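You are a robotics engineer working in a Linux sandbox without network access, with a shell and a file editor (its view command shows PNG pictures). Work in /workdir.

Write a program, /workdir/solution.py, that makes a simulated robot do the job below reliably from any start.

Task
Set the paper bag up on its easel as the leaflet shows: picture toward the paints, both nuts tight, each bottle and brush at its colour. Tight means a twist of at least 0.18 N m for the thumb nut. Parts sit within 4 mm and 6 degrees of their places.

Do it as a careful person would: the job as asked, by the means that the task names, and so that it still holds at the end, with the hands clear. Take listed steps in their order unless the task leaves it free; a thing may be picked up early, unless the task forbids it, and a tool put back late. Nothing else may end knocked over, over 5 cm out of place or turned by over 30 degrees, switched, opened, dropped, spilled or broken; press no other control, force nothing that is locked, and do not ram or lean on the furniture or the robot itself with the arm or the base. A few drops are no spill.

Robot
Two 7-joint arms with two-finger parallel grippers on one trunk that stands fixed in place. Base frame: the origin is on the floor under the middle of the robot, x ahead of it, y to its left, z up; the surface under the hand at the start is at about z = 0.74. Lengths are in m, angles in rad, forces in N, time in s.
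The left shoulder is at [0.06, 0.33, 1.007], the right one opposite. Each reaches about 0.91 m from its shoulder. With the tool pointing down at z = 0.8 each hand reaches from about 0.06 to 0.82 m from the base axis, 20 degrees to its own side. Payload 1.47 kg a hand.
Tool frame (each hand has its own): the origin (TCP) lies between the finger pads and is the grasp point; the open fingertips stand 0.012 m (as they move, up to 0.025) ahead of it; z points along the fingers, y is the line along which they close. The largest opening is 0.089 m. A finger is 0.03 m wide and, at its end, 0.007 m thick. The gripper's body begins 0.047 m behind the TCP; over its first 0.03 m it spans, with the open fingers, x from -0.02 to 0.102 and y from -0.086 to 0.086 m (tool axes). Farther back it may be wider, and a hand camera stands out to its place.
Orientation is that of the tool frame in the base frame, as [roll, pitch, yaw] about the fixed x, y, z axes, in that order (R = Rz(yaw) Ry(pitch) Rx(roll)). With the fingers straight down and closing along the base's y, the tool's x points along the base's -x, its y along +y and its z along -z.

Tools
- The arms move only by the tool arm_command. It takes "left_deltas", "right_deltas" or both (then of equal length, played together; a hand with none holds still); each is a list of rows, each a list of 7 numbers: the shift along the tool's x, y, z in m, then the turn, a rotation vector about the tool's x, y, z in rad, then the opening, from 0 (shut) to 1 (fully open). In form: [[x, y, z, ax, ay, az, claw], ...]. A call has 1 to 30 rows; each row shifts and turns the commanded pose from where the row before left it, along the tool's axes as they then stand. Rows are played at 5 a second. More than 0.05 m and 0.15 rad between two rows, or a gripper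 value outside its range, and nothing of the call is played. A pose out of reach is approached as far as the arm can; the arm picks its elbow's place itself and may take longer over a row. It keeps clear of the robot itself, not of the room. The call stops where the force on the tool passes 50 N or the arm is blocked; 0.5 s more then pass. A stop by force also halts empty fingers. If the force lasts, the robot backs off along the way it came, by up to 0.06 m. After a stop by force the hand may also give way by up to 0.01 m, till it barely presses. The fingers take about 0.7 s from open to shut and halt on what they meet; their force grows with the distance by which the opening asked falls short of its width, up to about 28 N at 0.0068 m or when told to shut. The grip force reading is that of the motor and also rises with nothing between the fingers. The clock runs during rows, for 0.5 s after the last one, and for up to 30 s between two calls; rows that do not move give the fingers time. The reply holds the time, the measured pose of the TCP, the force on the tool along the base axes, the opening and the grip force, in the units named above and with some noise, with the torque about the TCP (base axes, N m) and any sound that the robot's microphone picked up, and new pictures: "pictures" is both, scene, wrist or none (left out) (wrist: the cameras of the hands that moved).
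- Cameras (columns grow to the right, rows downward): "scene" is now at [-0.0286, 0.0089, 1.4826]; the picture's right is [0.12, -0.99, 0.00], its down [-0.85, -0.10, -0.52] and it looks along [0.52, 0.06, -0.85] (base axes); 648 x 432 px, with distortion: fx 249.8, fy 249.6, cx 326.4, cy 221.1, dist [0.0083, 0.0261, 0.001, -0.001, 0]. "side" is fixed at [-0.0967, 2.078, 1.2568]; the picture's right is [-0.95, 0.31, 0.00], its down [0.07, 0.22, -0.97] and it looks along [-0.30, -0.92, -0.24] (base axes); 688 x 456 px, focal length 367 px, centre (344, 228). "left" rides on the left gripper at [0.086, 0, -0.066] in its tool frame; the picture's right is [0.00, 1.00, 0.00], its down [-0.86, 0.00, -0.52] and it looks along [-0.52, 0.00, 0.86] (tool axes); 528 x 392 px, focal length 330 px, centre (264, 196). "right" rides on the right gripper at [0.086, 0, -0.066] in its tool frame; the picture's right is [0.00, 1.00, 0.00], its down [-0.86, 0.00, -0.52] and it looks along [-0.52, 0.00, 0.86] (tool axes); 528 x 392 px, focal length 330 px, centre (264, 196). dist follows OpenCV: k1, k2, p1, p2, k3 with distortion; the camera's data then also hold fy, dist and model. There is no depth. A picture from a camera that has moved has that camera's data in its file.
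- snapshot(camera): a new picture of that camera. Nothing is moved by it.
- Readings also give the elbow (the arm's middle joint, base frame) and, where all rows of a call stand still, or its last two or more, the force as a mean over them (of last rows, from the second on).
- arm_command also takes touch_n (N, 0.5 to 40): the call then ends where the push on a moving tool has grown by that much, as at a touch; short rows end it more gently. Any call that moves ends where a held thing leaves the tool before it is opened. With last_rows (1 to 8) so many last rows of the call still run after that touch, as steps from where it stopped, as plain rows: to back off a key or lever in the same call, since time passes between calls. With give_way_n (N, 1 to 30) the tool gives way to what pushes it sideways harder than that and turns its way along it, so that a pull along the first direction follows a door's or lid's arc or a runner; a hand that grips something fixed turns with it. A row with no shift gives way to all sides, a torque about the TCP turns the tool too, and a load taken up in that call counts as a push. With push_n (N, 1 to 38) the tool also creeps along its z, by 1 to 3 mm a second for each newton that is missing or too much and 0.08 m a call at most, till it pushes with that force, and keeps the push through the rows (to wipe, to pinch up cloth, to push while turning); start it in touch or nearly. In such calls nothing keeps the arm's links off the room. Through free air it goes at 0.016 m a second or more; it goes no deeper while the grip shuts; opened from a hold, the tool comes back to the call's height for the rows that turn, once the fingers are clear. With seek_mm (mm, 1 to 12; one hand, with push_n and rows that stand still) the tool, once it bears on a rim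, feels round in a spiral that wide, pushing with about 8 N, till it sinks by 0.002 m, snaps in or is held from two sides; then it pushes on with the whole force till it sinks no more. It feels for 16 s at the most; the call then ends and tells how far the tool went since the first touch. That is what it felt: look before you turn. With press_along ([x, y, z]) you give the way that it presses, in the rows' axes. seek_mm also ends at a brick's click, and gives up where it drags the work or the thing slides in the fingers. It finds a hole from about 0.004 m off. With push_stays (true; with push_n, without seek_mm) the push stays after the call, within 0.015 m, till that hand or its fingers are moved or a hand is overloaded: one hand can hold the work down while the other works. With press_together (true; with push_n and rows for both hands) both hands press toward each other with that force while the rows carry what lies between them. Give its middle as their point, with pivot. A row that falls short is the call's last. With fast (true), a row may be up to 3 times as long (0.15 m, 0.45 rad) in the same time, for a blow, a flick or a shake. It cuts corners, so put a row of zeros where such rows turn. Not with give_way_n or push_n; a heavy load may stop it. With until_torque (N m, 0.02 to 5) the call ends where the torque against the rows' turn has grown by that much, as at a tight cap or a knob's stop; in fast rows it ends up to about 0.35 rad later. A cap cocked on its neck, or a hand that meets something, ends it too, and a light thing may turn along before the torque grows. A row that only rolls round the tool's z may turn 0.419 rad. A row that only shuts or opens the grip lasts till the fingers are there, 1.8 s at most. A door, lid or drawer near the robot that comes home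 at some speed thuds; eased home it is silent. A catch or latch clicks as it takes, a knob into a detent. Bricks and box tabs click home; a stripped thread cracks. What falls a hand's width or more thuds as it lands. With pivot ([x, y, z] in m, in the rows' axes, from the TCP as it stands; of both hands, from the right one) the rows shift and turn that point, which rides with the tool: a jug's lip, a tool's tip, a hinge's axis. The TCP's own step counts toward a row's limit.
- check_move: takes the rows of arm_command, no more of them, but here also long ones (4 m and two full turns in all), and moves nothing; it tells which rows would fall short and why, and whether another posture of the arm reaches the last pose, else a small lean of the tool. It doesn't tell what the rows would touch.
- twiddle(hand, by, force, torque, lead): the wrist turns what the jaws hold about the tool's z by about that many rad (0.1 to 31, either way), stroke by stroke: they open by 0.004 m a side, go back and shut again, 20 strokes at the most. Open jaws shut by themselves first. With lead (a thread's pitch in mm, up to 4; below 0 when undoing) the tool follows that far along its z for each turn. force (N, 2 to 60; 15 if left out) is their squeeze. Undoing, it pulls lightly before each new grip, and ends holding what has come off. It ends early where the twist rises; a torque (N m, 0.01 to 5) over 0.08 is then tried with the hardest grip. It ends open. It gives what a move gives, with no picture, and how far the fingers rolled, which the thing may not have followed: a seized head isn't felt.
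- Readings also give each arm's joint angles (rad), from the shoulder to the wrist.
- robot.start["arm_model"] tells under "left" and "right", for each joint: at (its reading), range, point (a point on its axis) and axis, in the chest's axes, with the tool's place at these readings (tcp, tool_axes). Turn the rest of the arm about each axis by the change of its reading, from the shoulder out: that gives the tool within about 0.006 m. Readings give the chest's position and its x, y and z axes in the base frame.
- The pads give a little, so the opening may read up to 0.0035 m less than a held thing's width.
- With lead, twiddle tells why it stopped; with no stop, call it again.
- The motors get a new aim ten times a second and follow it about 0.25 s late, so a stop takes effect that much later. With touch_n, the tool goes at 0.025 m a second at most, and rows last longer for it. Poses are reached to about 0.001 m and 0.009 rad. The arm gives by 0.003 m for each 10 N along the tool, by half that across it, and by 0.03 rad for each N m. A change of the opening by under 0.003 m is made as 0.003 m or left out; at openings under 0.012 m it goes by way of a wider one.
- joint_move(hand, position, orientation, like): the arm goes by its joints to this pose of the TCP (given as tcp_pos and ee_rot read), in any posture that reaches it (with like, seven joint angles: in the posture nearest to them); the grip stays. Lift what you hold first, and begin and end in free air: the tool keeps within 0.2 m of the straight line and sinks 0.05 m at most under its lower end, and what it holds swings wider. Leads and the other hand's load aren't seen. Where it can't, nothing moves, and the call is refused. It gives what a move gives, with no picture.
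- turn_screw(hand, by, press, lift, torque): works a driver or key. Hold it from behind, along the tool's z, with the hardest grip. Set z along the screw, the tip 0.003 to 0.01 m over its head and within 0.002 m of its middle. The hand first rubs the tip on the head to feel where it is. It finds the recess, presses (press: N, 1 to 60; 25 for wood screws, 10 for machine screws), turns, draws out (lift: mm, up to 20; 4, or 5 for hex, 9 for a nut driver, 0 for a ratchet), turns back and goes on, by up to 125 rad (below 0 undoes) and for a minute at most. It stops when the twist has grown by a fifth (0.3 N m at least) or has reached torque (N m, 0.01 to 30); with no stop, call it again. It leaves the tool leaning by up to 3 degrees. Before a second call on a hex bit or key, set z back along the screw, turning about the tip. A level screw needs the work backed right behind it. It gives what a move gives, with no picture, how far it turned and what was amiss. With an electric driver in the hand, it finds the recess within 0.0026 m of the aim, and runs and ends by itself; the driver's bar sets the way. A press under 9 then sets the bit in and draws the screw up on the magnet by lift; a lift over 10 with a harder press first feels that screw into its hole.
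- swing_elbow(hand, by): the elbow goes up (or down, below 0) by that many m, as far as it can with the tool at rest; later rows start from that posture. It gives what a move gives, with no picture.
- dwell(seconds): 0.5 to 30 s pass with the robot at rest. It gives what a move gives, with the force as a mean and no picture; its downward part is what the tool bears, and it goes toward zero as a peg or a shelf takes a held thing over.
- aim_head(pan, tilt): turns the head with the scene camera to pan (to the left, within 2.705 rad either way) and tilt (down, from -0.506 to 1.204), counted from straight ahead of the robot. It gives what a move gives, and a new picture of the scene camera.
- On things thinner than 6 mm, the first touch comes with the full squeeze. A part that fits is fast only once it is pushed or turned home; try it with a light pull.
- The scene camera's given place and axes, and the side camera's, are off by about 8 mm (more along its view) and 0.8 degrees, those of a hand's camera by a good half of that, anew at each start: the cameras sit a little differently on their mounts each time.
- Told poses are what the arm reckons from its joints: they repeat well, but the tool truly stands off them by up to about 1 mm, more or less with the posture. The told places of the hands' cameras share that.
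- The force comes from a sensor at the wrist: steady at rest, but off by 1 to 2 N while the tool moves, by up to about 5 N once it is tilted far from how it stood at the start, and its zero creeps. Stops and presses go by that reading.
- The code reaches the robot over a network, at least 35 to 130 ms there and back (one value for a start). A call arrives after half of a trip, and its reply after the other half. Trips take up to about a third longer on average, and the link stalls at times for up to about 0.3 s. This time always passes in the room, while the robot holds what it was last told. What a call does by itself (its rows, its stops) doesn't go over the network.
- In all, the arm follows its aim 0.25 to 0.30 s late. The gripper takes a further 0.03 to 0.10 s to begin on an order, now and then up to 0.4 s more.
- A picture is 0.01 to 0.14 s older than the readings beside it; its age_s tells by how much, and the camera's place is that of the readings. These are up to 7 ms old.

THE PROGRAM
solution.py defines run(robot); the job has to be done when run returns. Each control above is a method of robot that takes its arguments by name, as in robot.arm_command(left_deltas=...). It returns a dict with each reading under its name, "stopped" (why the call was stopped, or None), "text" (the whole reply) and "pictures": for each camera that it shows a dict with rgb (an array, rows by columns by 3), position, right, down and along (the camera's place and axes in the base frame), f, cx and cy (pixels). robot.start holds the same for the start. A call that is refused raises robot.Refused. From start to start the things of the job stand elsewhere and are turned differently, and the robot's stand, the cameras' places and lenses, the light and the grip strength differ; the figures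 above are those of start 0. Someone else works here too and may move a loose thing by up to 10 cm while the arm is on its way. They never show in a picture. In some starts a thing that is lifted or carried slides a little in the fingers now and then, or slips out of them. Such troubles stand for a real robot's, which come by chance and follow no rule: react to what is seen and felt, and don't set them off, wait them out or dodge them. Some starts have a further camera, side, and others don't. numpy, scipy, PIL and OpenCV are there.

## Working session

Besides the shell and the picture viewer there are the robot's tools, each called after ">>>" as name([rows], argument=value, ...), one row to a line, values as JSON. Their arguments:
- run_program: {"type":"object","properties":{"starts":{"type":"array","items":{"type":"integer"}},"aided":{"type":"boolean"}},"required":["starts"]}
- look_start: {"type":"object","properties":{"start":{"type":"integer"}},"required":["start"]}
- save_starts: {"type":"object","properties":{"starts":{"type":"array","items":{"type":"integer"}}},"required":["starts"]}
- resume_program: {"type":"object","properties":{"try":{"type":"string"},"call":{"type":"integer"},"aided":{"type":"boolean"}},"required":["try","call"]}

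Start 0 reads:
time: 0.0
left_tcp_pos: [0.4312, 0.1701, 1.0282]
left_ee_rot: [-3.14, 0.002, 3.142]
left_wrist_force: [0.0, 0.0, 0.0]
left_ft_torque: [0.0, 0.0, 0.0]
left_opening: 0.0889
left_finger_force: 0.0
left_joint angles: [0.688, -0.26, -0.25, 2.128, -0.066, 1.267, -2.676]
left_elbow: [0.0481, 0.357, 1.3028]
right_tcp_pos: [0.3703, -0.1283, 1.1191]
right_ee_rot: [3.14, 0.004, 3.141]
right_wrist_force: [0.0, 0.0, 0.0]
right_ft_torque: [0.0, 0.0, 0.0]
right_opening: 0.0889
right_finger_force: 0.0
right_joint angles: [0.993, -0.377, -0.323, 1.957, -0.119, 1.539, -2.449]
right_elbow: [0.0401, -0.3909, 1.2981]
chest position: [-0.0002, -0.0001, 1.0069]
chest axes: [[1.0, 0.0, 0.0], [0.0, 1.0, 0.0], [0.0, 0.0, 1.0]]
head pan, tilt: [0.122, 1.019]
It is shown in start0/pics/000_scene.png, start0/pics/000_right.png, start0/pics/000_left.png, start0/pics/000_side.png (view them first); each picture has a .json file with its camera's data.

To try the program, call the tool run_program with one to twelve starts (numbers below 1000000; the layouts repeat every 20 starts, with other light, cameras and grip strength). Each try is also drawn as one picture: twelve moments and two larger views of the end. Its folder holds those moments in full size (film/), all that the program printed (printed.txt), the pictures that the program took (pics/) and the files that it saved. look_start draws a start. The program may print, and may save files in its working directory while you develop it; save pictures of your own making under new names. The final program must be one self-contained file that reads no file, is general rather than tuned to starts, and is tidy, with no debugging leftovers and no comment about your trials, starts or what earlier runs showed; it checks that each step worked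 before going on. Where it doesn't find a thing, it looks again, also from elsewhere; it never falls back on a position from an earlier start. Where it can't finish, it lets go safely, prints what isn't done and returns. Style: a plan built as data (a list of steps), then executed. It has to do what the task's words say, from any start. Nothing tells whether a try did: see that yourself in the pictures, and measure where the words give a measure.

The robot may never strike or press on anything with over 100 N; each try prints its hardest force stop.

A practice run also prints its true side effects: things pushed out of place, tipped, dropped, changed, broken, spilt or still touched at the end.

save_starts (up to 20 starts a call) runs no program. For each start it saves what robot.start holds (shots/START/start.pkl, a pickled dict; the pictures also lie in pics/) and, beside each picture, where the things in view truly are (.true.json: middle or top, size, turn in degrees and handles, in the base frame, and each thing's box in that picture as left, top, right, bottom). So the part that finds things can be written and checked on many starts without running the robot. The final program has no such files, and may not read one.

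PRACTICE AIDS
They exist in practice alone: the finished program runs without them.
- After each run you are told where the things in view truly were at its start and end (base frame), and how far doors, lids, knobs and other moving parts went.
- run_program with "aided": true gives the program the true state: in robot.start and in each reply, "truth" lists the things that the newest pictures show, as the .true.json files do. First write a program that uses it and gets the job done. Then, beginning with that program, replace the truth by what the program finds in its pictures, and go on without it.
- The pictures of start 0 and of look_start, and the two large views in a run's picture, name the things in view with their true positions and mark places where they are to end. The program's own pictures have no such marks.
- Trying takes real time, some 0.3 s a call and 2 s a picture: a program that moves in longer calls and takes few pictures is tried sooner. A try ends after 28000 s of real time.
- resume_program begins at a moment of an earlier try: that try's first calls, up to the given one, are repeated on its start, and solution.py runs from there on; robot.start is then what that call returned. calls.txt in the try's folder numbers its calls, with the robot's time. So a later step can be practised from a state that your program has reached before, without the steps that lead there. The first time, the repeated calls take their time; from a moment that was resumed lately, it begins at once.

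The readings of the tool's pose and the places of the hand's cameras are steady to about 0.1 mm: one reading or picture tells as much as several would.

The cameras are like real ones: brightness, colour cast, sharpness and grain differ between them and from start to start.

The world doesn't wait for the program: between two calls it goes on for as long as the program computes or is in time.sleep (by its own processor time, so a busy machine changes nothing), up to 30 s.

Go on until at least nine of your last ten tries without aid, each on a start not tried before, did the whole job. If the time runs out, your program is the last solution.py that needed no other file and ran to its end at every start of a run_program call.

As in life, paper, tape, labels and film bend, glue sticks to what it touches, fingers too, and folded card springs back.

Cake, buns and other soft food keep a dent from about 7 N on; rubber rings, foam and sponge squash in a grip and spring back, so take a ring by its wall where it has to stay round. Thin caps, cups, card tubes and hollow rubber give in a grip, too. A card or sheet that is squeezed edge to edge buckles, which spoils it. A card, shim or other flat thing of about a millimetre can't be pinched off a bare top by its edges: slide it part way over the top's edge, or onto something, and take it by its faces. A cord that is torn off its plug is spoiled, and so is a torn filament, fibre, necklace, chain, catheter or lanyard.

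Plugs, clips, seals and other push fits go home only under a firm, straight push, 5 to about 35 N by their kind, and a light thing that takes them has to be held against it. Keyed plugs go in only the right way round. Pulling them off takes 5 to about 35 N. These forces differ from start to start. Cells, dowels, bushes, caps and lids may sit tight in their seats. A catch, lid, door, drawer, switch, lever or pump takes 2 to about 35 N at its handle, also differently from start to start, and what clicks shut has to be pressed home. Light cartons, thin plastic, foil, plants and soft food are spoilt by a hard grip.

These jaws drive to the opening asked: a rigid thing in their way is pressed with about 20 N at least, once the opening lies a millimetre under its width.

```bash
cd /workdir; ls -laR . | head -50; cat start0/pics/*.json; nproc; free -g; python3 -c "import cv2, scipy, numpy, sys; print(cv2.__version__, scipy.__version__, numpy.__version__, sys.version)"
```

```text
.:
total 16
drwxr-xr-x  4 agent agent 4096 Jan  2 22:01 .
drwxr-xr-x 22 root  root  4096 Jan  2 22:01 ..
drwxr-xr-x  2 agent agent 4096 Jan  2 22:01 pics
drwxr-xr-x  3 agent agent 4096 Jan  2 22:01 start0

./pics:
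total 8
drwxr-xr-x 2 agent agent 4096 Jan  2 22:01 .
drwxr-xr-x 4 agent agent 4096 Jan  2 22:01 ..

./start0:
total 12
drwxr-xr-x 3 agent agent 4096 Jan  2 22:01 .
drwxr-xr-x 4 agent agent 4096 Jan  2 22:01 ..
drwxr-xr-x 2 agent agent 4096 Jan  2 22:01 pics

./start0/pics:
total 1460
drwxr-xr-x 2 agent agent   4096 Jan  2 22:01 .
drwxr-xr-x 3 agent agent   4096 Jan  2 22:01 ..
-rw-r--r-- 1 agent agent    195 Jan  1  1970 000_left.json
-rw-r--r-- 1 agent agent 292703 Jan  1  1970 000_left.png
-rw-r--r-- 1 agent agent    193 Jan  1  1970 000_right.json
-rw-r--r-- 1 agent agent 282648 Jan  1  1970 000_right.png
-rw-r--r-- 1 agent agent    275 Jan  1  1970 000_scene.json
-rw-r--r-- 1 agent agent 377274 Jan  1  1970 000_scene.png
-rw-r--r-- 1 agent agent    197 Jan  1  1970 000_side.json
-rw-r--r-- 1 agent agent 505055 Jan  1  1970 000_side.png
{"position": [0.3457, 0.1708, 1.0947], "right": [0.0004, 1.0, -0.001], "down": [0.8559, 0.0002, 0.5171], "along": [0.5171, -0.0011, -0.8559], "f": 330.5, "cx": 264.0, "cy": 196.0, "age_s": 0.131}{"position": [0.2835, -0.1302, 1.184], "right": [0.001, 1.0, 0.0017], "down": [0.8548, -0.0017, 0.5189], "along": [0.519, 0.0009, -0.8548], "f": 330.5, "cx": 264.0, "cy": 196.0, "age_s": 0.133}{"position": [-0.0286, 0.0089, 1.4826], "right": [0.1212, -0.9926, 0.0], "down": [-0.8451, -0.1032, -0.5246], "along": [0.5207, 0.0636, -0.8514], "f": 249.8, "cx": 326.4, "cy": 221.1, "fy": 249.6, "dist": [0.0083, 0.0261, 0.001, -0.001, 0], "model": "radial", "age_s": 0.125}{"position": [-0.0967, 2.078, 1.2568], "right": [-0.9501, 0.3121, 0.0], "down": [0.0737, 0.2242, -0.9717], "along": [-0.3032, -0.9232, -0.236], "f": 367.1, "cx": 344.0, "cy": 228.0, "age_s": 0.125}2
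               total        used        free      shared  buff/cache   available
Mem:               3           0           3           0           0           3
Swap:              0           0           0
4.12.0 1.16.1 2.3.5 3.13.15 (main, Aug  5 2026, 12:25:43) [GCC 15.3.0]
```

View /workdir/start0/pics/000_scene.png

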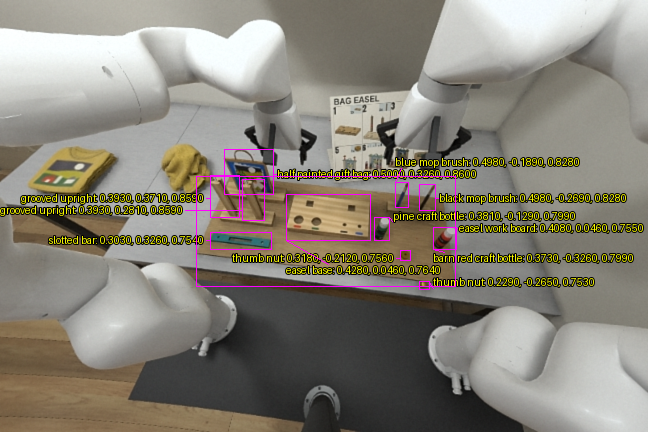

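View /workdir/start0/pics/000_right.png

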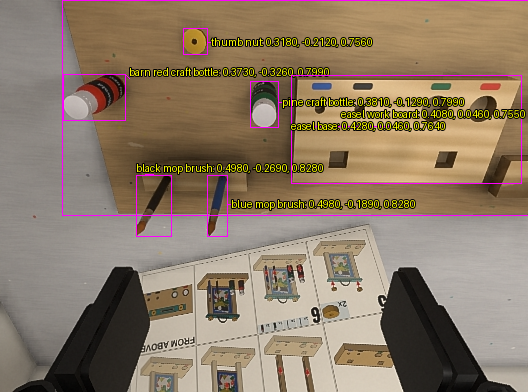

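View /workdir/start0/pics/000_left.png

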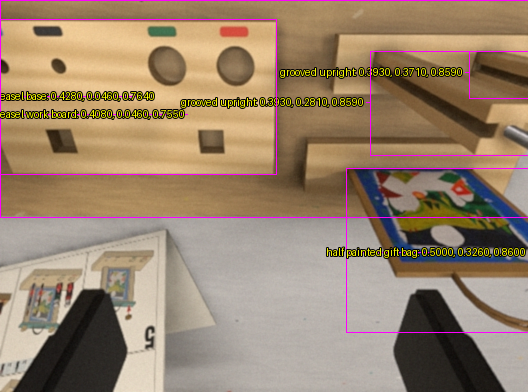

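View /workdir/start0/pics/000_side.png

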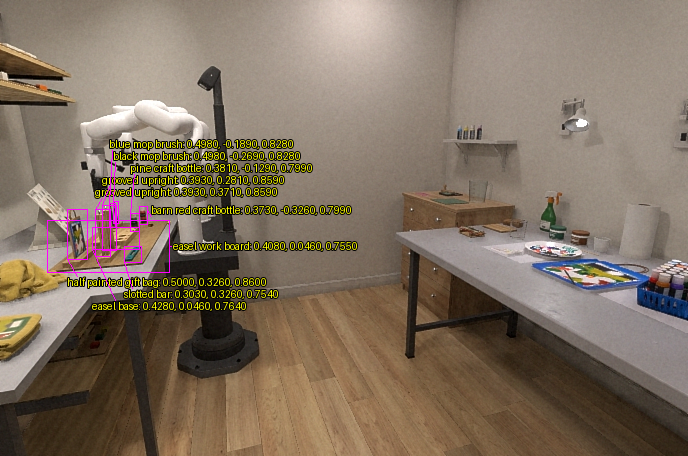

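>>> save_starts(starts=[0,1,2,3,4,5,6,7,8,9,10,11,12,13,14,15,16,17,18,19])

```text
shots/0: start.pkl, pics/000_scene.true.json, pics/000_right.true.json, pics/000_left.true.json, pics/000_side.true.json
shots/1: start.pkl, pics/000_scene.true.json, pics/000_right.true.json, pics/000_left.true.json, pics/000_side.true.json
shots/2: start.pkl, pics/000_scene.true.json, pics/000_right.true.json, pics/000_left.true.json, pics/000_side.true.json
shots/3: start.pkl, pics/000_scene.true.json, pics/000_right.true.json, pics/000_left.true.json, pics/000_side.true.json
shots/4: start.pkl, pics/000_scene.true.json, pics/000_right.true.json, pics/000_left.true.json, pics/000_side.true.json
shots/5: start.pkl, pics/000_scene.true.json, pics/000_right.true.json, pics/000_left.true.json, pics/000_side.true.json
shots/6: start.pkl, pics/000_scene.true.json, pics/000_right.true.json, pics/000_left.true.json, pics/000_side.true.json
shots/7: start.pkl, pics/000_scene.true.json, pics/000_right.true.json, pics/000_left.true.json, pics/000_side.true.json
shots/8: start.pkl, pics/000_scene.true.json, pics/000_right.true.json, pics/000_left.true.json, pics/000_side.true.json
shots/9: start.pkl, pics/000_scene.true.json, pics/000_right.true.json, pics/000_left.true.json, pics/000_side.true.json
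shots/10: start.pkl, pics/000_scene.true.json, pics/000_right.true.json, pics/000_left.true.json, pics/000_side.true.json
shots/11: start.pkl, pics/000_scene.true.json, pics/000_right.true.json, pics/000_left.true.json, pics/000_side.true.json
shots/12: start.pkl, pics/000_scene.true.json, pics/000_right.true.json, pics/000_left.true.json, pics/000_side.true.json
shots/13: start.pkl, pics/000_scene.true.json, pics/000_right.true.json, pics/000_left.true.json, pics/000_side.true.json
shots/14: start.pkl, pics/000_scene.true.json, pics/000_right.true.json, pics/000_left.true.json, pics/000_side.true.json
shots/15: start.pkl, pics/000_scene.true.json, pics/000_right.true.json, pics/000_left.true.json, pics/000_side.true.json
shots/16: start.pkl, pics/000_scene.true.json, pics/000_right.true.json, pics/000_left.true.json, pics/000_side.true.json
shots/17: start.pkl, pics/000_scene.true.json, pics/000_right.true.json, pics/000_left.true.json, pics/000_side.true.json
shots/18: start.pkl, pics/000_scene.true.json, pics/000_right.true.json, pics/000_left.true.json, pics/000_side.true.json
shots/19: start.pkl, pics/000_scene.true.json, pics/000_right.true.json, pics/000_left.true.json, pics/000_side.true.json
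```

```bash
cd /workdir; ls shots/0 shots/0/pics; cat shots/0/pics/000_scene.true.json; echo; python3 -c "
import pickle
d=pickle.load(open('shots/0/start.pkl','rb'))
for k,v in d.items():
    if k=='pictures':
        for c,p in v.items(): print(c,{kk:(vv if kk!='rgb' else vv.shape) for kk,vv in p.items()})
    else: print(k,':',v)
"
```

```text
shots/0:
pics
start.pkl

shots/0/pics:
000_left.json
000_left.png
000_left.true.json
000_right.json
000_right.png
000_right.true.json
000_scene.json
000_scene.png
000_scene.true.json
000_side.json
000_side.png
000_side.true.json
{"time_s": 0.0, "things": [{"name": "grooved upright", "centre": [0.393, 0.371, 0.859], "size": [0.024, 0.024, 0.212], "yaw": -90.0, "tilt": 0, "foot_top_z": [0.753, 0.965], "box": [210, 175, 239, 217]}, {"name": "grooved upright", "centre": [0.393, 0.281, 0.859], "size": [0.024, 0.024, 0.212], "yaw": -90.0, "tilt": 0, "foot_top_z": [0.753, 0.965], "box": [242, 179, 264, 220]}, {"name": "half painted gift bag", "centre": [0.5, 0.326, 0.86], "size": [0.133, 0.005, 0.214], "yaw": -90.0, "tilt": 1, "foot_top_z": [0.753, 0.967], "box": [224, 149, 273, 194]}, {"name": "slotted bar", "centre": [0.303, 0.326, 0.754], "size": [0.196, 0.028, 0.01], "yaw": -90.0, "tilt": 0, "foot_top_z": [0.749, 0.759], "box": [210, 232, 271, 249]}, {"name": "barn red craft bottle", "centre": [0.373, -0.326, 0.799], "size": [0.032, 0.032, 0.1], "yaw": -84.0, "tilt": 0, "foot_top_z": [0.749, 0.849], "box": [433, 227, 456, 249]}, {"name": "pine craft bottle", "centre": [0.381, -0.129, 0.799], "size": [0.032, 0.032, 0.1], "yaw": -117.0, "tilt": 0, "foot_top_z": [0.749, 0.849], "box": [374, 217, 389, 240]}, {"name": "black mop brush", "centre": [0.498, -0.269, 0.828], "size": [0.012, 0.012, 0.15], "yaw": -90.0, "tilt": 0, "foot_top_z":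 [0.753, 0.903], "box": [419, 184, 435, 210]}, {"name": "blue mop brush", "centre": [0.498, -0.189, 0.828], "size": [0.012, 0.012, 0.15], "yaw": -90.0, "tilt": 0, "foot_top_z": [0.753, 0.903], "box": [395, 182, 408, 207]}, {"name": "thumb nut", "centre": [0.318, -0.212, 0.756], "size": [0.028, 0.028, 0.014], "yaw": -132.0, "tilt": 0, "foot_top_z": [0.749, 0.763], "box": [400, 250, 410, 260]}, {"name": "thumb nut", "centre": [0.229, -0.265, 0.753], "size": [0.028, 0.028, 0.014], "yaw": 98.0, "tilt": 90, "foot_top_z": [0.735, 0.771], "box": [419, 281, 429, 289]}, {"name": "easel base", "centre": [0.428, 0.046, 0.764], "size": [0.27, 0.14, 0.03], "yaw": -90.0, "tilt": 0, "foot_top_z": [0.749, 0.779], "box": [286, 194, 370, 240]}, {"name": "easel work board", "centre": [0.408, 0.046, 0.755], "size": [0.82, 0.33, 0.031], "yaw": -90.0, "tilt": 0, "foot_top_z": [0.74, 0.771], "box": [196, 176, 455, 286]}]}
stopped : None
text : time: 0.0
left_tcp_pos: [0.4312, 0.1701, 1.0282]
left_ee_rot: [-3.14, 0.002, 3.142]
left_wrist_force: [0.0, 0.0, 0.0]
left_ft_torque: [0.0, 0.0, 0.0]
left_opening: 0.0889
left_finger_force: 0.0
left_joint angles: [0.688, -0.26, -0.25, 2.128, -0.066, 1.267, -2.676]
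left_elbow: [0.0481, 0.357, 1.3028]
right_tcp_pos: [0.3703, -0.1283, 1.1191]
right_ee_rot: [3.14, 0.004, 3.141]
right_wrist_force: [0.0, 0.0, 0.0]
right_ft_torque: [0.0, 0.0, 0.0]
right_opening: 0.0889
right_finger_force: 0.0
right_joint angles: [0.993, -0.377, -0.323, 1.957, -0.119, 1.539, -2.449]
right_elbow: [0.0401, -0.3909, 1.2981]
chest position: [-0.0002, -0.0001, 1.0069]
chest axes: [[1.0, 0.0, 0.0], [0.0, 1.0, 0.0], [0.0, 0.0, 1.0]]
head pan, tilt: [0.122, 1.019]
time : 0.0
left_tcp_pos : [0.4312, 0.1701, 1.0282]
left_ee_rot : [-3.14, 0.002, 3.142]
left_wrist_force : [0.0, 0.0, 0.0]
left_ft_torque : [0.0, 0.0, 0.0]
left_opening : 0.0889
left_finger_force : 0.0
left_joint angles : [0.688, -0.26, -0.25, 2.128, -0.066, 1.267, -2.676]
left_elbow : [0.0481, 0.357, 1.3028]
right_tcp_pos : [0.3703, -0.1283, 1.1191]
right_ee_rot : [3.14, 0.004, 3.141]
right_wrist_force : [0.0, 0.0, 0.0]
right_ft_torque : [0.0, 0.0, 0.0]
right_opening : 0.0889
right_finger_force : 0.0
right_joint angles : [0.993, -0.377, -0.323, 1.957, -0.119, 1.539, -2.449]
right_elbow : [0.0401, -0.3909, 1.2981]
chest position : [-0.0002, -0.0001, 1.0069]
chest axes : [[1.0, 0.0, 0.0], [0.0, 1.0, 0.0], [0.0, 0.0, 1.0]]
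head pan, tilt : [0.122, 1.019]
scene {'position': array([-0.0286,  0.0089,  1.4826]), 'right': array([ 0.1212, -0.9926,  0.    ]), 'down': array([-0.8451, -0.1032, -0.5246]), 'along': array([ 0.5207,  0.0636, -0.8514]), 'f': 249.8, 'cx': 326.4, 'cy': 221.1, 'fy': 249.6, 'dist': array([ 0.0083,  0.0261,  0.001 , -0.001 ,  0.    ]), 'model': 'radial', 'age_s': 0.125, 'rgb': (432, 648, 3)}
right {'position': array([ 0.2835, -0.1302,  1.184 ]), 'right': array([0.001 , 1.    , 0.0017]), 'down': array([ 0.8548, -0.0017,  0.5189]), 'along': array([ 0.519 ,  0.0009, -0.8548]), 'f': 330.5, 'cx': 264.0, 'cy': 196.0, 'age_s': 0.133, 'rgb': (392, 528, 3)}
left {'position': array([0.3457, 0.1708, 1.0947]), 'right': array([ 4.e-04,  1.e+00, -1.e-03]), 'down': array([8.559e-01, 2.000e-04, 5.171e-01]), 'along': array([ 0.5171, -0.0011, -0.8559]), 'f': 330.5, 'cx': 264.0, 'cy': 196.0, 'age_s': 0.131, 'rgb': (392, 528, 3)}
side {'position': array([-0.0967,  2.078 ,  1.2568]), 'right': array([-0.9501,  0.3121,  0.    ]), 'down': array([ 0.0737,  0.2242, -0.9717]), 'along': array([-0.3032, -0.9232, -0.236 ]), 'f': 367.1, 'cx': 344.0, 'cy': 228.0, 'age_s': 0.125, 'rgb': (456, 688, 3)}
arm_model : {'left': {'at': [0.68731, -0.26058, -0.25011, 2.12703, -0.0665, 1.26676, -2.67594], 'range': [[-3.05433, 3.05433], [-2.02458, 2.05949], [-3.05433, 3.05433], [-0.05236, 3.15905], [-3.05433, 3.05433], [-1.65806, 3.10669], [-3.05433, 3.05433]], 'point': [[0.06, 0.33, 0.0], [0.06, 0.33, 0.0], [0.0016, 0.3779, 0.2831], [0.0479, 0.3568, 0.2962], [0.363, 0.2044, 0.2679], [0.363, 0.2044, 0.2679], [0.431, 0.1702, 0.171]], 'axis': [[0.0, 0.0, -1.0], [0.6344, 0.773, 0.0], [0.1992, -0.1635, -0.9662], [0.4299, 0.9006, -0.0638], [-0.8531, 0.4283, 0.2981], [0.4486, 0.8937, -0.0003], [-0.0011, 0.0009, 1.0]], 'slides':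 [False, False, False, False, False, False, False], 'tcp': [0.4312, 0.17, 0.0212], 'tool_axes': [[-1.0, -0.0005, -0.0011], [-0.0005, 1.0, -0.0009], [0.0011, -0.0009, -1.0]]}, 'right': {'at': [0.99257, -0.37682, -0.32341, 1.95669, -0.11781, 1.54025, -2.44817], 'range': [[-3.05433, 3.05433], [-2.02458, 2.05949], [-3.05433, 3.05433], [-0.05236, 3.15905], [-3.05433, 3.05433], [-1.65806, 3.10669], [-3.05433, 3.05433]], 'point': [[0.06, -0.33, 0.0], [0.06, -0.33, 0.0], [0.0011, -0.4203, 0.2724], [0.0403, -0.3906, 0.2908], [0.311, -0.1774, 0.3586], [0.311, -0.1774, 0.3586], [0.3697, -0.1286, 0.2618]], 'axis': [[0.0, 0.0, 1.0], [-0.8375, 0.5465, 0.0], [-0.2011, -0.3081, 0.9298], [-0.6326, 0.7656, 0.1169], [0.7686, 0.6391, -0.0267], [-0.6394, 0.7689, -0.0006], [0.0033, 0.002, -1.0]], 'slides': [False, False, False, False, False, False, False], 'tcp': [0.3702, -0.1283, 0.112], 'tool_axes': [[-1.0, -0.0002, -0.0033], [-0.0002, 1.0, 0.002], [0.0033, 0.002, -1.0]]}}
```

```bash
cd /workdir; cat > dump.py <<'E'
import json,pickle,glob
import numpy as np
for s in range(20):
    d=pickle.load(open(f'shots/{s}/start.pkl','rb'))
    th={}
    for f in sorted(glob.glob(f'shots/{s}/pics/*.true.json')):
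        for t in json.load(open(f))['things']:
            th[(t['name'],tuple(t['centre']))]=t
    print('=====',s,list(d['pictures']),d['left_tcp_pos'],d['right_tcp_pos'],d['head pan, tilt'],d['chest position'], 'f',d['pictures']['scene']['f'],d['pictures']['left']['f'])
    for k,t in sorted(th.items()):
        print('  ',t['name'].ljust(28),t['centre'],t['size'],t['yaw'],t['tilt'],t['foot_top_z'],{a:b for a,b in t.items() if a not in('name','centre','size','yaw','tilt','foot_top_z','box')} or '')
E
python3 dump.py
```

```text
===== 0 ['scene', 'right', 'left', 'side'] [0.4312, 0.1701, 1.0282] [0.3703, -0.1283, 1.1191] [0.122, 1.019] [-0.0002, -0.0001, 1.0069] f 249.8 330.5
   barn red craft bottle        [0.373, -0.326, 0.799] [0.032, 0.032, 0.1] -84.0 0 [0.749, 0.849] 
   black mop brush              [0.498, -0.269, 0.828] [0.012, 0.012, 0.15] -90.0 0 [0.753, 0.903] 
   blue mop brush               [0.498, -0.189, 0.828] [0.012, 0.012, 0.15] -90.0 0 [0.753, 0.903] 
   easel base                   [0.428, 0.046, 0.764] [0.27, 0.14, 0.03] -90.0 0 [0.749, 0.779] 
   easel work board             [0.408, 0.046, 0.755] [0.82, 0.33, 0.031] -90.0 0 [0.74, 0.771] 
   grooved upright              [0.393, 0.281, 0.859] [0.024, 0.024, 0.212] -90.0 0 [0.753, 0.965] 
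   grooved upright              [0.393, 0.371, 0.859] [0.024, 0.024, 0.212] -90.0 0 [0.753, 0.965] 
   half painted gift bag        [0.5, 0.326, 0.86] [0.133, 0.005, 0.214] -90.0 1 [0.753, 0.967] 
   pine craft bottle            [0.381, -0.129, 0.799] [0.032, 0.032, 0.1] -117.0 0 [0.749, 0.849] 
   slotted bar                  [0.303, 0.326, 0.754] [0.196, 0.028, 0.01] -90.0 0 [0.749, 0.759] 
   thumb nut                    [0.229, -0.265, 0.753] [0.028, 0.028, 0.014] 98.0 90 [0.735, 0.771] 
   thumb nut                    [0.318, -0.212, 0.756] [0.028, 0.028, 0.014] -132.0 0 [0.749, 0.763] 
===== 1 ['scene', 'right', 'left', 'side'] [0.4567, 0.0741, 1.0326] [0.4125, -0.3389, 1.0542] [-0.07, 0.862] [0.0, 0.0001, 1.0072] f 281.8 330.5
   barn red craft bottle        [0.566, -0.45, 0.799] [0.032, 0.032, 0.1] -127.0 0 [0.749, 0.849] 
   black mop brush              [0.648, -0.419, 0.828] [0.012, 0.012, 0.15] -90.0 0 [0.753, 0.903] 
   blue mop brush               [0.648, -0.339, 0.828] [0.012, 0.012, 0.15] -90.0 0 [0.753, 0.903] 
   easel base                   [0.578, -0.104, 0.764] [0.27, 0.14, 0.03] -90.0 0 [0.749, 0.779] 
   easel work board             [0.558, -0.104, 0.755] [0.82, 0.33, 0.031] -90.0 0 [0.74, 0.771] 
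   grooved upright              [0.543, 0.131, 0.859] [0.024, 0.024, 0.212] -90.0 0 [0.753, 0.965] 
   grooved upright              [0.543, 0.221, 0.859] [0.024, 0.024, 0.212] -90.0 0 [0.753, 0.965] 
   half painted gift bag        [0.65, 0.176, 0.86] [0.133, 0.005, 0.214] -90.0 1 [0.753, 0.967] 
   pine craft bottle            [0.587, -0.285, 0.799] [0.032, 0.032, 0.1] 143.0 0 [0.749, 0.849] 
   slotted bar                  [0.429, 0.198, 0.754] [0.196, 0.028, 0.01] -79.0 0 [0.749, 0.759] 
   thumb nut                    [0.455, -0.44, 0.756] [0.028, 0.028, 0.014] 165.0 0 [0.749, 0.763] 
   thumb nut                    [0.52, -0.282, 0.756] [0.028, 0.028, 0.014] -106.0 0 [0.749, 0.763] 
===== 2 ['scene', 'right', 'left', 'side'] [0.3879, 0.0535, 1.0893] [0.4371, -0.4205, 1.0406] [-0.145, 0.888] [0.0001, 0.0002, 1.007] f 295.1 330.5
   barn red craft bottle        [0.528, -0.509, 0.799] [0.032, 0.032, 0.1] -53.0 0 [0.749, 0.849] 
   black mop brush              [0.598, -0.419, 0.828] [0.012, 0.012, 0.15] -90.0 0 [0.753, 0.903] 
   blue mop brush               [0.598, -0.339, 0.828] [0.012, 0.012, 0.15] -90.0 0 [0.753, 0.903] 
   easel base                   [0.528, -0.104, 0.764] [0.27, 0.14, 0.03] -90.0 0 [0.749, 0.779] 
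   easel work board             [0.508, -0.104, 0.755] [0.82, 0.33, 0.031] -90.0 0 [0.74, 0.771] 
   grooved upright              [0.493, 0.131, 0.859] [0.024, 0.024, 0.212] -90.0 0 [0.753, 0.965] 
   grooved upright              [0.493, 0.221, 0.859] [0.024, 0.024, 0.212] -90.0 0 [0.753, 0.965] 
   half painted gift bag        [0.6, 0.176, 0.86] [0.133, 0.005, 0.214] -90.0 1 [0.753, 0.967] 
   pine craft bottle            [0.51, -0.353, 0.799] [0.032, 0.032, 0.1] 125.0 0 [0.749, 0.849] 
   slotted bar                  [0.403, 0.176, 0.754] [0.196, 0.028, 0.01] -90.0 0 [0.749, 0.759] 
   thumb nut                    [0.421, -0.431, 0.756] [0.028, 0.028, 0.014] -130.0 0 [0.749, 0.763] 
   thumb nut                    [0.447, -0.351, 0.756] [0.028, 0.028, 0.014] -46.0 0 [0.749, 0.763] 
===== 3 ['scene', 'right', 'left', 'side'] [0.4355, 0.6836, 0.9885] [0.4076, -0.2195, 1.0384] [0.026, 0.916] [-0.0001, 0.0001, 1.007] f 267.4 330.5
   barn red craft bottle        [0.457, -0.239, 0.799] [0.032, 0.032, 0.1] -141.0 0 [0.749, 0.849] 
   black mop brush              [0.598, -0.269, 0.828] [0.012, 0.012, 0.15] -90.0 0 [0.753, 0.903] 
   blue mop brush               [0.598, -0.189, 0.828] [0.012, 0.012, 0.15] -90.0 0 [0.753, 0.903] 
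   easel base                   [0.528, 0.046, 0.764] [0.27, 0.14, 0.03] -90.0 0 [0.749, 0.779] 
   easel work board             [0.508, 0.046, 0.755] [0.82, 0.33, 0.031] -90.0 0 [0.74, 0.771] 
   grooved upright              [0.493, 0.281, 0.859] [0.024, 0.024, 0.212] -90.0 0 [0.753, 0.965] 
   grooved upright              [0.493, 0.371, 0.859] [0.024, 0.024, 0.212] -90.0 0 [0.753, 0.965] 
   half painted gift bag        [0.6, 0.326, 0.86] [0.133, 0.005, 0.214] -90.0 1 [0.753, 0.967] Traceback (most recent call last):
  File "/workdir/dump.py", line 11, in <module>
    print('  ',t['name'].ljust(28),t['centre'],t['size'],t['yaw'],t['tilt'],t['foot_top_z'],{a:b for a,b in t.items() if a not in('name','centre','size','yaw','tilt','foot_top_z','box')} or '')
                                               ~^^^^^^^^
KeyError: 'size'
```

```bash
cd /workdir; cat > dump.py <<'E'
import json,pickle,glob
import numpy as np
for s in range(20):
    d=pickle.load(open(f'shots/{s}/start.pkl','rb'))
    th={}
    for f in sorted(glob.glob(f'shots/{s}/pics/*.true.json')):
        for t in json.load(open(f))['things']:
            th[(t['name'],tuple(t.get('centre',t.get('top',()))))]=t
    print('=====',s,list(d['pictures']),d['left_tcp_pos'],d['right_tcp_pos'],d['head pan, tilt'],d['chest position'], 'f',d['pictures']['scene']['f'],d['pictures']['left']['f'])
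    for k,t in sorted(th.items()):
        if 'size' not in t: print('  ??',t); continue
        print('  ',t['name'][:16].ljust(16),t['centre'],t['size'] if s==0 or t['name'] not in() and t['size'] not in ([0.032, 0.032, 0.1],[0.012, 0.012, 0.15],[0.27, 0.14, 0.03],[0.82, 0.33, 0.031],[0.024, 0.024, 0.212],[0.133, 0.005, 0.214],[0.196, 0.028, 0.01],[0.028, 0.028, 0.014]) else '',t['yaw'],t['tilt'],{a:b for a,b in t.items() if a not in('name','centre','size','yaw','tilt','foot_top_z','box')} or '')
E
python3 dump.py | tail -n +40
```

```text
===== 3 ['scene', 'right', 'left', 'side'] [0.4355, 0.6836, 0.9885] [0.4076, -0.2195, 1.0384] [0.026, 0.916] [-0.0001, 0.0001, 1.007] f 267.4 330.5
   barn red craft b [0.457, -0.239, 0.799]  -141.0 0 
   black mop brush  [0.598, -0.269, 0.828]  -90.0 0 
   blue mop brush   [0.598, -0.189, 0.828]  -90.0 0 
   easel base       [0.528, 0.046, 0.764]  -90.0 0 
   easel work board [0.508, 0.046, 0.755]  -90.0 0 
   grooved upright  [0.493, 0.281, 0.859]  -90.0 0 
   grooved upright  [0.493, 0.371, 0.859]  -90.0 0 
   half painted gif [0.6, 0.326, 0.86]  -90.0 1 
  ?? {'name': 'painted t-shirt', 'centre': [0.677, 0.623, 0.772], 'corners': [[0.559, 0.576, 0.748], [0.633, 0.524, 0.742], [0.776, 0.694, 0.743], [0.728, 0.724, 0.744]], 'top_z': 0.851, 'own_corners': [[0.672, 0.702, 0.741], [0.681, 0.63, 0.741], [0.579, 0.574, 0.741], [0.754, 0.678, 0.741]], 'lies_open': 0.2, 'neck': [0.655, 0.539, 0.745], 'box': [0, 236, 72, 273]}
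   pine craft bottl [0.462, -0.176, 0.799]  -66.0 0 
   slotted bar      [0.648, 0.346, 0.754]  91.0 0 
   thumb nut        [0.336, -0.216, 0.752]  -159.0 47 
   thumb nut        [0.378, -0.322, 0.756]  -4.0 0 
===== 4 ['scene', 'right', 'left', 'side'] [0.4538, 0.0913, 1.0286] [0.3869, -0.254, 1.0784] [0.003, 0.895] [0.0002, -0.0, 1.0072] f 294.7 330.5
   barn red craft b [0.549, -0.367, 0.799]  -108.0 0 
   black mop brush  [0.598, -0.419, 0.828]  -90.0 0 
   blue mop brush   [0.598, -0.339, 0.828]  -90.0 0 
   easel base       [0.528, -0.104, 0.764]  -90.0 0 
   easel work board [0.508, -0.104, 0.755]  -90.0 0 
   grooved upright  [0.493, 0.131, 0.859]  -90.0 0 
   grooved upright  [0.493, 0.221, 0.859]  -90.0 0 
   half painted gif [0.6, 0.176, 0.86]  -90.0 1 
   pine craft bottl [0.55, -0.311, 0.799]  -31.0 0 
   slotted bar      [0.385, 0.255, 0.754]  -84.0 0 
   thumb nut        [0.352, -0.414, 0.756]  99.0 0 
   thumb nut        [0.435, -0.31, 0.756]  -77.0 0 
===== 5 ['scene', 'right', 'left', 'side'] [0.3442, 0.612, 1.0496] [0.2809, -0.5236, 1.0125] [0.278, 0.922] [-0.0001, 0.0, 1.0069] f 299.1 330.5
   barn red craft b [0.567, -0.213, 0.799]  -13.0 0 
   black mop brush  [0.648, -0.269, 0.828]  -90.0 0 
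   blue mop brush   [0.648, -0.189, 0.828]  -90.0 0 
   grooved upright  [0.543, 0.281, 0.859]  -90.0 0 
   grooved upright  [0.543, 0.371, 0.859]  -90.0 0 
   half painted gif [0.65, 0.326, 0.86]  -90.0 1 
   pine craft bottl [0.465, -0.103, 0.799]  -120.0 0 
   slotted bar      [0.438, 0.136, 0.754]  112.0 0 
   thumb nut        [0.415, -0.158, 0.756]  -117.0 0 
   thumb nut        [0.443, -0.301, 0.756]  -38.0 0 
===== 6 ['scene', 'right', 'left', 'side'] [0.4315, 0.1677, 1.0258] [0.4024, -0.2288, 1.0585] [-0.002, 0.881] [0.0, 0.0, 1.007] f 336.9 330.5
   barn red craft b [0.55, -0.348, 0.799]  -134.0 0 
   black mop brush  [0.648, -0.319, 0.828]  -90.0 0 
   blue mop brush   [0.648, -0.239, 0.828]  -90.0 0 
   easel base       [0.578, -0.004, 0.764]  -90.0 0 
   easel work board [0.558, -0.004, 0.755]  -90.0 0 
   grooved upright  [0.543, 0.231, 0.859]  -90.0 0 
   grooved upright  [0.543, 0.321, 0.859]  -90.0 0 
   half painted gif [0.65, 0.276, 0.86]  -90.0 1 
   pine craft bottl [0.495, -0.216, 0.799]  -109.0 0 
   slotted bar      [0.477, 0.372, 0.754]  -95.0 0 
   thumb nut        [0.398, -0.282, 0.756]  48.0 0 
   thumb nut        [0.401, -0.367, 0.756]  -138.0 0 
===== 7 ['scene', 'right', 'left', 'side'] [0.3813, 0.0896, 1.1141] [0.4049, -0.2238, 1.0384] [-0.12, 0.686] [-0.0001, 0.0, 1.007] f 240.8 330.5
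   barn red craft b [0.69, -0.374, 0.799]  104.0 0 
   black mop brush  [0.748, -0.369, 0.828]  -90.0 0 
   blue mop brush   [0.748, -0.289, 0.828]  -90.0 0 
   easel base       [0.678, -0.054, 0.764]  -90.0 0 
   easel work board [0.658, -0.054, 0.755]  -90.0 0 
   grooved upright  [0.643, 0.181, 0.859]  -90.0 0 
   grooved upright  [0.643, 0.271, 0.859]  -90.0 0 
   half painted gif [0.75, 0.226, 0.86]  -90.0 1 
   pine craft bottl [0.683, -0.244, 0.799]  110.0 0 
   slotted bar      [0.586, 0.245, 0.754]  95.0 0 
   thumb nut        [0.56, -0.248, 0.756]  152.0 0 
   thumb nut        [0.573, -0.373, 0.756]  127.0 0 
===== 8 ['scene', 'right', 'left', 'side'] [0.4403, 0.143, 1.0511] [0.4481, -0.258, 1.0167] [-0.003, 0.709] [0.0003, -0.0001, 1.007] f 337.6 330.5
   barn red craft b [0.531, -0.375, 0.799]  -116.0 0 
   black mop brush  [0.698, -0.369, 0.828]  -90.0 0 
   blue mop brush   [0.698, -0.289, 0.828]  -90.0 0 
   easel base       [0.628, -0.054, 0.764]  -90.0 0 
   easel work board [0.608, -0.054, 0.755]  -90.0 0 
   grooved upright  [0.593, 0.181, 0.859]  -90.0 0 
   grooved upright  [0.593, 0.271, 0.859]  -90.0 0 
   half painted gif [0.7, 0.226, 0.86]  -90.0 1 
   pine craft bottl [0.6, -0.248, 0.799]  108.0 0 
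   slotted bar      [0.478, 0.03, 0.754]  -88.0 0 
   thumb nut        [0.436, -0.288, 0.752]  86.0 44 
   thumb nut        [0.472, -0.441, 0.756]  141.0 0 
===== 9 ['scene', 'right', 'left', 'side'] [0.3863, 0.0602, 1.099] [0.3688, -0.2792, 1.0726] [-0.089, 0.941] [-0.0002, 0.0, 1.0069] f 294.7 330.5
   barn red craft b [0.428, -0.42, 0.799]  -112.0 0 
   black mop brush  [0.548, -0.419, 0.828]  -90.0 0 
   blue mop brush   [0.548, -0.339, 0.828]  -90.0 0 
   easel base       [0.478, -0.104, 0.764]  -90.0 0 
   easel work board [0.458, -0.104, 0.755]  -90.0 0 
   grooved upright  [0.443, 0.131, 0.859]  -90.0 0 
   grooved upright  [0.443, 0.221, 0.859]  -90.0 0 
   half painted gif [0.55, 0.176, 0.86]  -90.0 1 
   pine craft bottl [0.473, -0.354, 0.799]  100.0 0 
   slotted bar      [0.361, -0.035, 0.754]  94.0 0 
   thumb nut        [0.321, -0.316, 0.756]  111.0 0 
   thumb nut        [0.328, -0.421, 0.756]  -38.0 0 
===== 10 ['scene', 'right', 'left', 'side'] [0.4164, 0.2025, 1.0755] [0.4166, -0.2021, 1.0772] [0.061, 0.932] [0.0001, -0.0, 1.0069] f 258.6 330.5
   barn red craft b [0.428, -0.318, 0.799]  40.0 0 
   black mop brush  [0.598, -0.269, 0.828]  -90.0 0 
   blue mop brush   [0.598, -0.189, 0.828]  -90.0 0 
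   easel base       [0.528, 0.046, 0.764]  -90.0 0 
   easel work board [0.508, 0.046, 0.755]  -90.0 0 
   grooved upright  [0.493, 0.281, 0.859]  -90.0 0 
   grooved upright  [0.493, 0.371, 0.859]  -90.0 0 
   half painted gif [0.6, 0.326, 0.86]  -90.0 1 
   pine craft bottl [0.489, -0.155, 0.799]  -170.0 0 
   slotted bar      [0.391, 0.299, 0.754]  -115.0 0 
   thumb nut        [0.334, -0.274, 0.753]  -65.0 54 
   thumb nut        [0.351, -0.329, 0.756]  -16.0 0 
===== 11 ['scene', 'right', 'left', 'side'] [0.4979, 0.0894, 1.0247] [0.4602, -0.3906, 1.0632] [-0.058, 0.953] [-0.0, -0.0001, 1.007] f 318.1 330.5
   bag easel leafle [0.741, -0.181, 0.873] [0.42, 0.193, 0.265] -89.0 0 
   barn red craft b [0.399, -0.436, 0.799]  -160.0 0 
   black mop brush  [0.548, -0.369, 0.828]  -90.0 0 
   blue mop brush   [0.548, -0.289, 0.828]  -90.0 0 
   easel base       [0.478, -0.054, 0.764]  -90.0 0 
   easel work board [0.458, -0.054, 0.755]  -90.0 0 
   grooved upright  [0.443, 0.181, 0.859]  -90.0 0 
   grooved upright  [0.443, 0.271, 0.859]  -90.0 0 
   half painted gif [0.55, 0.226, 0.86]  -90.0 1 
   pine craft bottl [0.363, -0.342, 0.799]  161.0 0 
   slotted bar      [0.337, 0.283, 0.754]  75.0 0 
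   thumb nut        [0.298, -0.328, 0.756]  -157.0 0 
   thumb nut        [0.325, -0.398, 0.756]  90.0 0 
===== 12 ['scene', 'right', 'left', 'side'] [0.3692, 0.1304, 1.1113] [0.4426, -0.1357, 1.0149] [0.072, 0.962] [-0.0001, 0.0001, 1.007] f 296.9 330.5
   bag easel leafle [0.824, -0.047, 0.873] [0.42, 0.193, 0.265] -102.0 0 
   barn red craft b [0.404, -0.254, 0.799]  -122.0 0 
   black mop brush  [0.548, -0.269, 0.828]  -90.0 0 
   blue mop brush   [0.548, -0.189, 0.828]  -90.0 0 
   easel base       [0.478, 0.046, 0.764]  -90.0 0 
   easel work board [0.458, 0.046, 0.755]  -90.0 0 
   grooved upright  [0.443, 0.281, 0.859]  -90.0 0 
   grooved upright  [0.443, 0.371, 0.859]  -90.0 0 
   half painted gif [0.55, 0.326, 0.86]  -90.0 1 
   pine craft bottl [0.407, -0.14, 0.799]  61.0 0 
   slotted bar      [0.353, 0.326, 0.754]  -90.0 0 
   thumb nut        [0.298, -0.117, 0.756]  68.0 0 
   thumb nut        [0.3, -0.305, 0.756]  106.0 0 
===== 13 ['scene', 'right', 'left', 'side'] [0.4453, 0.1255, 1.036] [0.2641, -0.5413, 1.0361] [-0.061, 0.853] [0.0, 0.0001, 1.0068] f 263.1 330.5
   barn red craft b [0.609, -0.28, 0.799]  17.0 0 
   black mop brush  [0.698, -0.319, 0.828]  -90.0 0 
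   blue mop brush   [0.698, -0.239, 0.828]  -90.0 0 
   easel base       [0.628, -0.004, 0.764]  -90.0 0 
   easel work board [0.608, -0.004, 0.755]  -90.0 0 
   grooved upright  [0.593, 0.231, 0.859]  -90.0 0 
   grooved upright  [0.593, 0.321, 0.859]  -90.0 0 
   half painted gif [0.7, 0.276, 0.86]  -90.0 1 
   pine craft bottl [0.568, -0.185, 0.799]  12.0 0 
   slotted bar      [0.503, 0.276, 0.754]  -90.0 0 
   thumb nut        [0.452, -0.184, 0.756]  147.0 0 
   thumb nut        [0.494, -0.353, 0.756]  98.0 0 
===== 14 ['scene', 'right', 'left', 'side'] [0.4453, 0.1261, 1.0141] [0.4102, -0.2144, 1.039] [0.042, 0.941] [0.0, 0.0, 1.007] f 306.7 330.5
   bag easel leafle [0.771, -0.115, 0.873] [0.42, 0.193, 0.265] -84.0 0 
   barn red craft b [0.422, -0.357, 0.799]  19.0 0 
   black mop brush  [0.548, -0.319, 0.828]  -90.0 0 
   blue mop brush   [0.548, -0.239, 0.828]  -90.0 0 
   easel base       [0.478, -0.004, 0.764]  -90.0 0 
   easel work board [0.458, -0.004, 0.755]  -90.0 0 
   grooved upright  [0.443, 0.231, 0.859]  -90.0 0 
   grooved upright  [0.443, 0.321, 0.859]  -90.0 0 
   half painted gif [0.55, 0.276, 0.86]  -90.0 1 
   pine craft bottl [0.367, -0.17, 0.799]  -53.0 0 
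   slotted bar      [0.354, 0.154, 0.754]  -98.0 0 
   thumb nut        [0.333, -0.362, 0.756]  -175.0 0 
   thumb nut        [0.348, -0.224, 0.756]  -90.0 0 
===== 15 ['scene', 'right', 'left', 'side'] [0.3852, 0.0699, 1.0757] [0.2872, -0.6597, 1.0937] [-0.065, 0.817] [-0.0001, -0.0, 1.0073] f 270.8 330.5
   barn red craft b [0.647, -0.391, 0.799]  142.0 0 
   black mop brush  [0.698, -0.419, 0.828]  -90.0 0 
   blue mop brush   [0.698, -0.339, 0.828]  -90.0 0 
   easel base       [0.628, -0.104, 0.764]  -90.0 0 
   easel work board [0.608, -0.104, 0.755]  -90.0 0 
   grooved upright  [0.593, 0.131, 0.859]  -90.0 0 
   grooved upright  [0.593, 0.221, 0.859]  -90.0 0 
   half painted gif [0.7, 0.176, 0.86]  -90.0 1 
   pine craft bottl [0.558, -0.309, 0.799]  51.0 0 
   slotted bar      [0.486, 0.135, 0.754]  94.0 0 
   thumb nut        [0.463, -0.308, 0.756]  16.0 0 
   thumb nut        [0.499, -0.356, 0.756]  113.0 0 
===== 16 ['scene', 'right', 'left', 'side'] [0.4379, 0.1493, 1.0227] [0.4033, -0.2261, 1.042] [-0.01, 0.906] [0.0001, -0.0, 1.007] f 277.3 330.5
   bag easel leafle [0.787, -0.151, 0.873] [0.42, 0.193, 0.265] -90.0 0 
   barn red craft b [0.484, -0.267, 0.799]  159.0 0 
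   black mop brush  [0.598, -0.319, 0.828]  -90.0 0 
   blue mop brush   [0.598, -0.239, 0.828]  -90.0 0 
   easel base       [0.528, -0.004, 0.764]  -90.0 0 
   easel work board [0.508, -0.004, 0.755]  -90.0 0 
   grooved upright  [0.493, 0.231, 0.859]  -90.0 0 
   grooved upright  [0.493, 0.321, 0.859]  -90.0 0 
   half painted gif [0.6, 0.276, 0.86]  -90.0 1 
   pine craft bottl [0.475, -0.197, 0.799]  61.0 0 
   slotted bar      [0.403, 0.276, 0.754]  -90.0 0 
   thumb nut        [0.336, -0.361, 0.752]  -105.0 48 
   thumb nut        [0.421, -0.203, 0.756]  -143.0 0 
===== 17 ['scene', 'right', 'left', 'side'] [0.4333, 0.1646, 1.01] [0.374, -0.1142, 1.0782] [0.063, 0.963] [-0.0001, 0.0001, 1.0071] f 285.2 330.5
   barn red craft b [0.397, -0.284, 0.799]  116.0 0 
   black mop brush  [0.548, -0.269, 0.828]  -90.0 0 
   blue mop brush   [0.548, -0.189, 0.828]  -90.0 0 
   easel base       [0.478, 0.046, 0.764]  -90.0 0 
   easel work board [0.458, 0.046, 0.755]  -90.0 0 
   grooved upright  [0.443, 0.281, 0.859]  -90.0 0 
   grooved upright  [0.443, 0.371, 0.859]  -90.0 0 
   half painted gif [0.55, 0.326, 0.86]  -90.0 1 
   pine craft bottl [0.428, -0.196, 0.799]  -22.0 0 
   slotted bar      [0.341, 0.312, 0.754]  -48.0 0 
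   thumb nut        [0.282, -0.232, 0.753]  91.0 90 
   thumb nut        [0.298, -0.095, 0.756]  13.0 0 
===== 18 ['scene', 'right', 'left', 'side'] [0.368, 0.1345, 1.1163] [0.4315, -0.1669, 1.0133] [0.042, 0.862] [-0.0, 0.0001, 1.0072] f 273.2 330.5
   barn red craft b [0.604, -0.378, 0.756]  0.0 90 
   black mop brush  [0.648, -0.219, 0.828]  -90.0 0 
   blue mop brush   [0.648, -0.139, 0.828]  -90.0 0 
   easel base       [0.578, 0.096, 0.764]  -90.0 0 
   easel work board [0.558, 0.096, 0.755]  -90.0 0 
   grooved upright  [0.543, 0.331, 0.859]  -90.0 0 
   grooved upright  [0.543, 0.421, 0.859]  -90.0 0 
   half painted gif [0.65, 0.376, 0.86]  -90.0 1 
   pine craft bottl [0.515, -0.138, 0.799]  25.0 0 
   slotted bar      [0.453, 0.376, 0.754]  -90.0 0 
   thumb nut        [0.4, -0.198, 0.756]  72.0 0 
   thumb nut        [0.488, -0.284, 0.756]  6.0 0 
===== 19 ['scene', 'right', 'left', 'side'] [0.3722, 0.581, 1.0811] [0.416, -0.2034, 1.0451] [0.016, 0.831] [-0.0002, -0.0001, 1.0072] f 280.2 330.5
   barn red craft b [0.535, -0.371, 0.799]  66.0 0 
   black mop brush  [0.698, -0.319, 0.828]  -90.0 0 
   blue mop brush   [0.698, -0.239, 0.828]  -90.0 0 
   easel base       [0.628, -0.004, 0.764]  -90.0 0 
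   easel work board [0.608, -0.004, 0.755]  -90.0 0 
   grooved upright  [0.593, 0.231, 0.859]  -90.0 0 
   grooved upright  [0.593, 0.321, 0.859]  -90.0 0 
   half painted gif [0.7, 0.276, 0.86]  -90.0 1 
   pine craft bottl [0.634, -0.201, 0.799]  -64.0 0 
   slotted bar      [0.529, 0.302, 0.754]  77.0 0 
   thumb nut        [0.454, -0.292, 0.756]  145.0 0 
   thumb nut        [0.478, -0.167, 0.756]  -31.0 0 
```

```bash
cd /workdir; cat > mont.py <<'E'
import sys,cv2,numpy as np
def mont(files,cols,out,scale=1.0,labels=None):
    ims=[cv2.imread(f) if isinstance(f,str) else f for f in files]
    ims=[cv2.resize(i,None,fx=scale,fy=scale,interpolation=cv2.INTER_CUBIC if scale>1 else cv2.INTER_AREA) if scale!=1 else i.copy() for i in ims]
    h=max(i.shape[0] for i in ims); w=max(i.shape[1] for i in ims)
    rows=(len(ims)+cols-1)//cols
    M=np.zeros((rows*h,cols*w,3),np.uint8)
    for k,i in enumerate(ims):
        l=labels[k] if labels else (files[k].split('/')[-1] if isinstance(files[k],str) else str(k))
        cv2.putText(i,l,(4,14),0,0.5,(0,255,255),1)
        M[k//cols*h:k//cols*h+i.shape[0],k%cols*w:k%cols*w+i.shape[1]]=i
    cv2.imwrite(out,M)
if __name__=='__main__':
    mont(sys.argv[4:],int(sys.argv[2]),sys.argv[1],float(sys.argv[3]))
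E
mkdir -p v; python3 -c "
from mont import mont
mont([f'shots/{s}/pics/000_scene.png' for s in (1,3,5,7,11,18)],3,'v/a.png',1,[str(s) for s in (1,3,5,7,11,18)])
"
```

```text
(no output)
```

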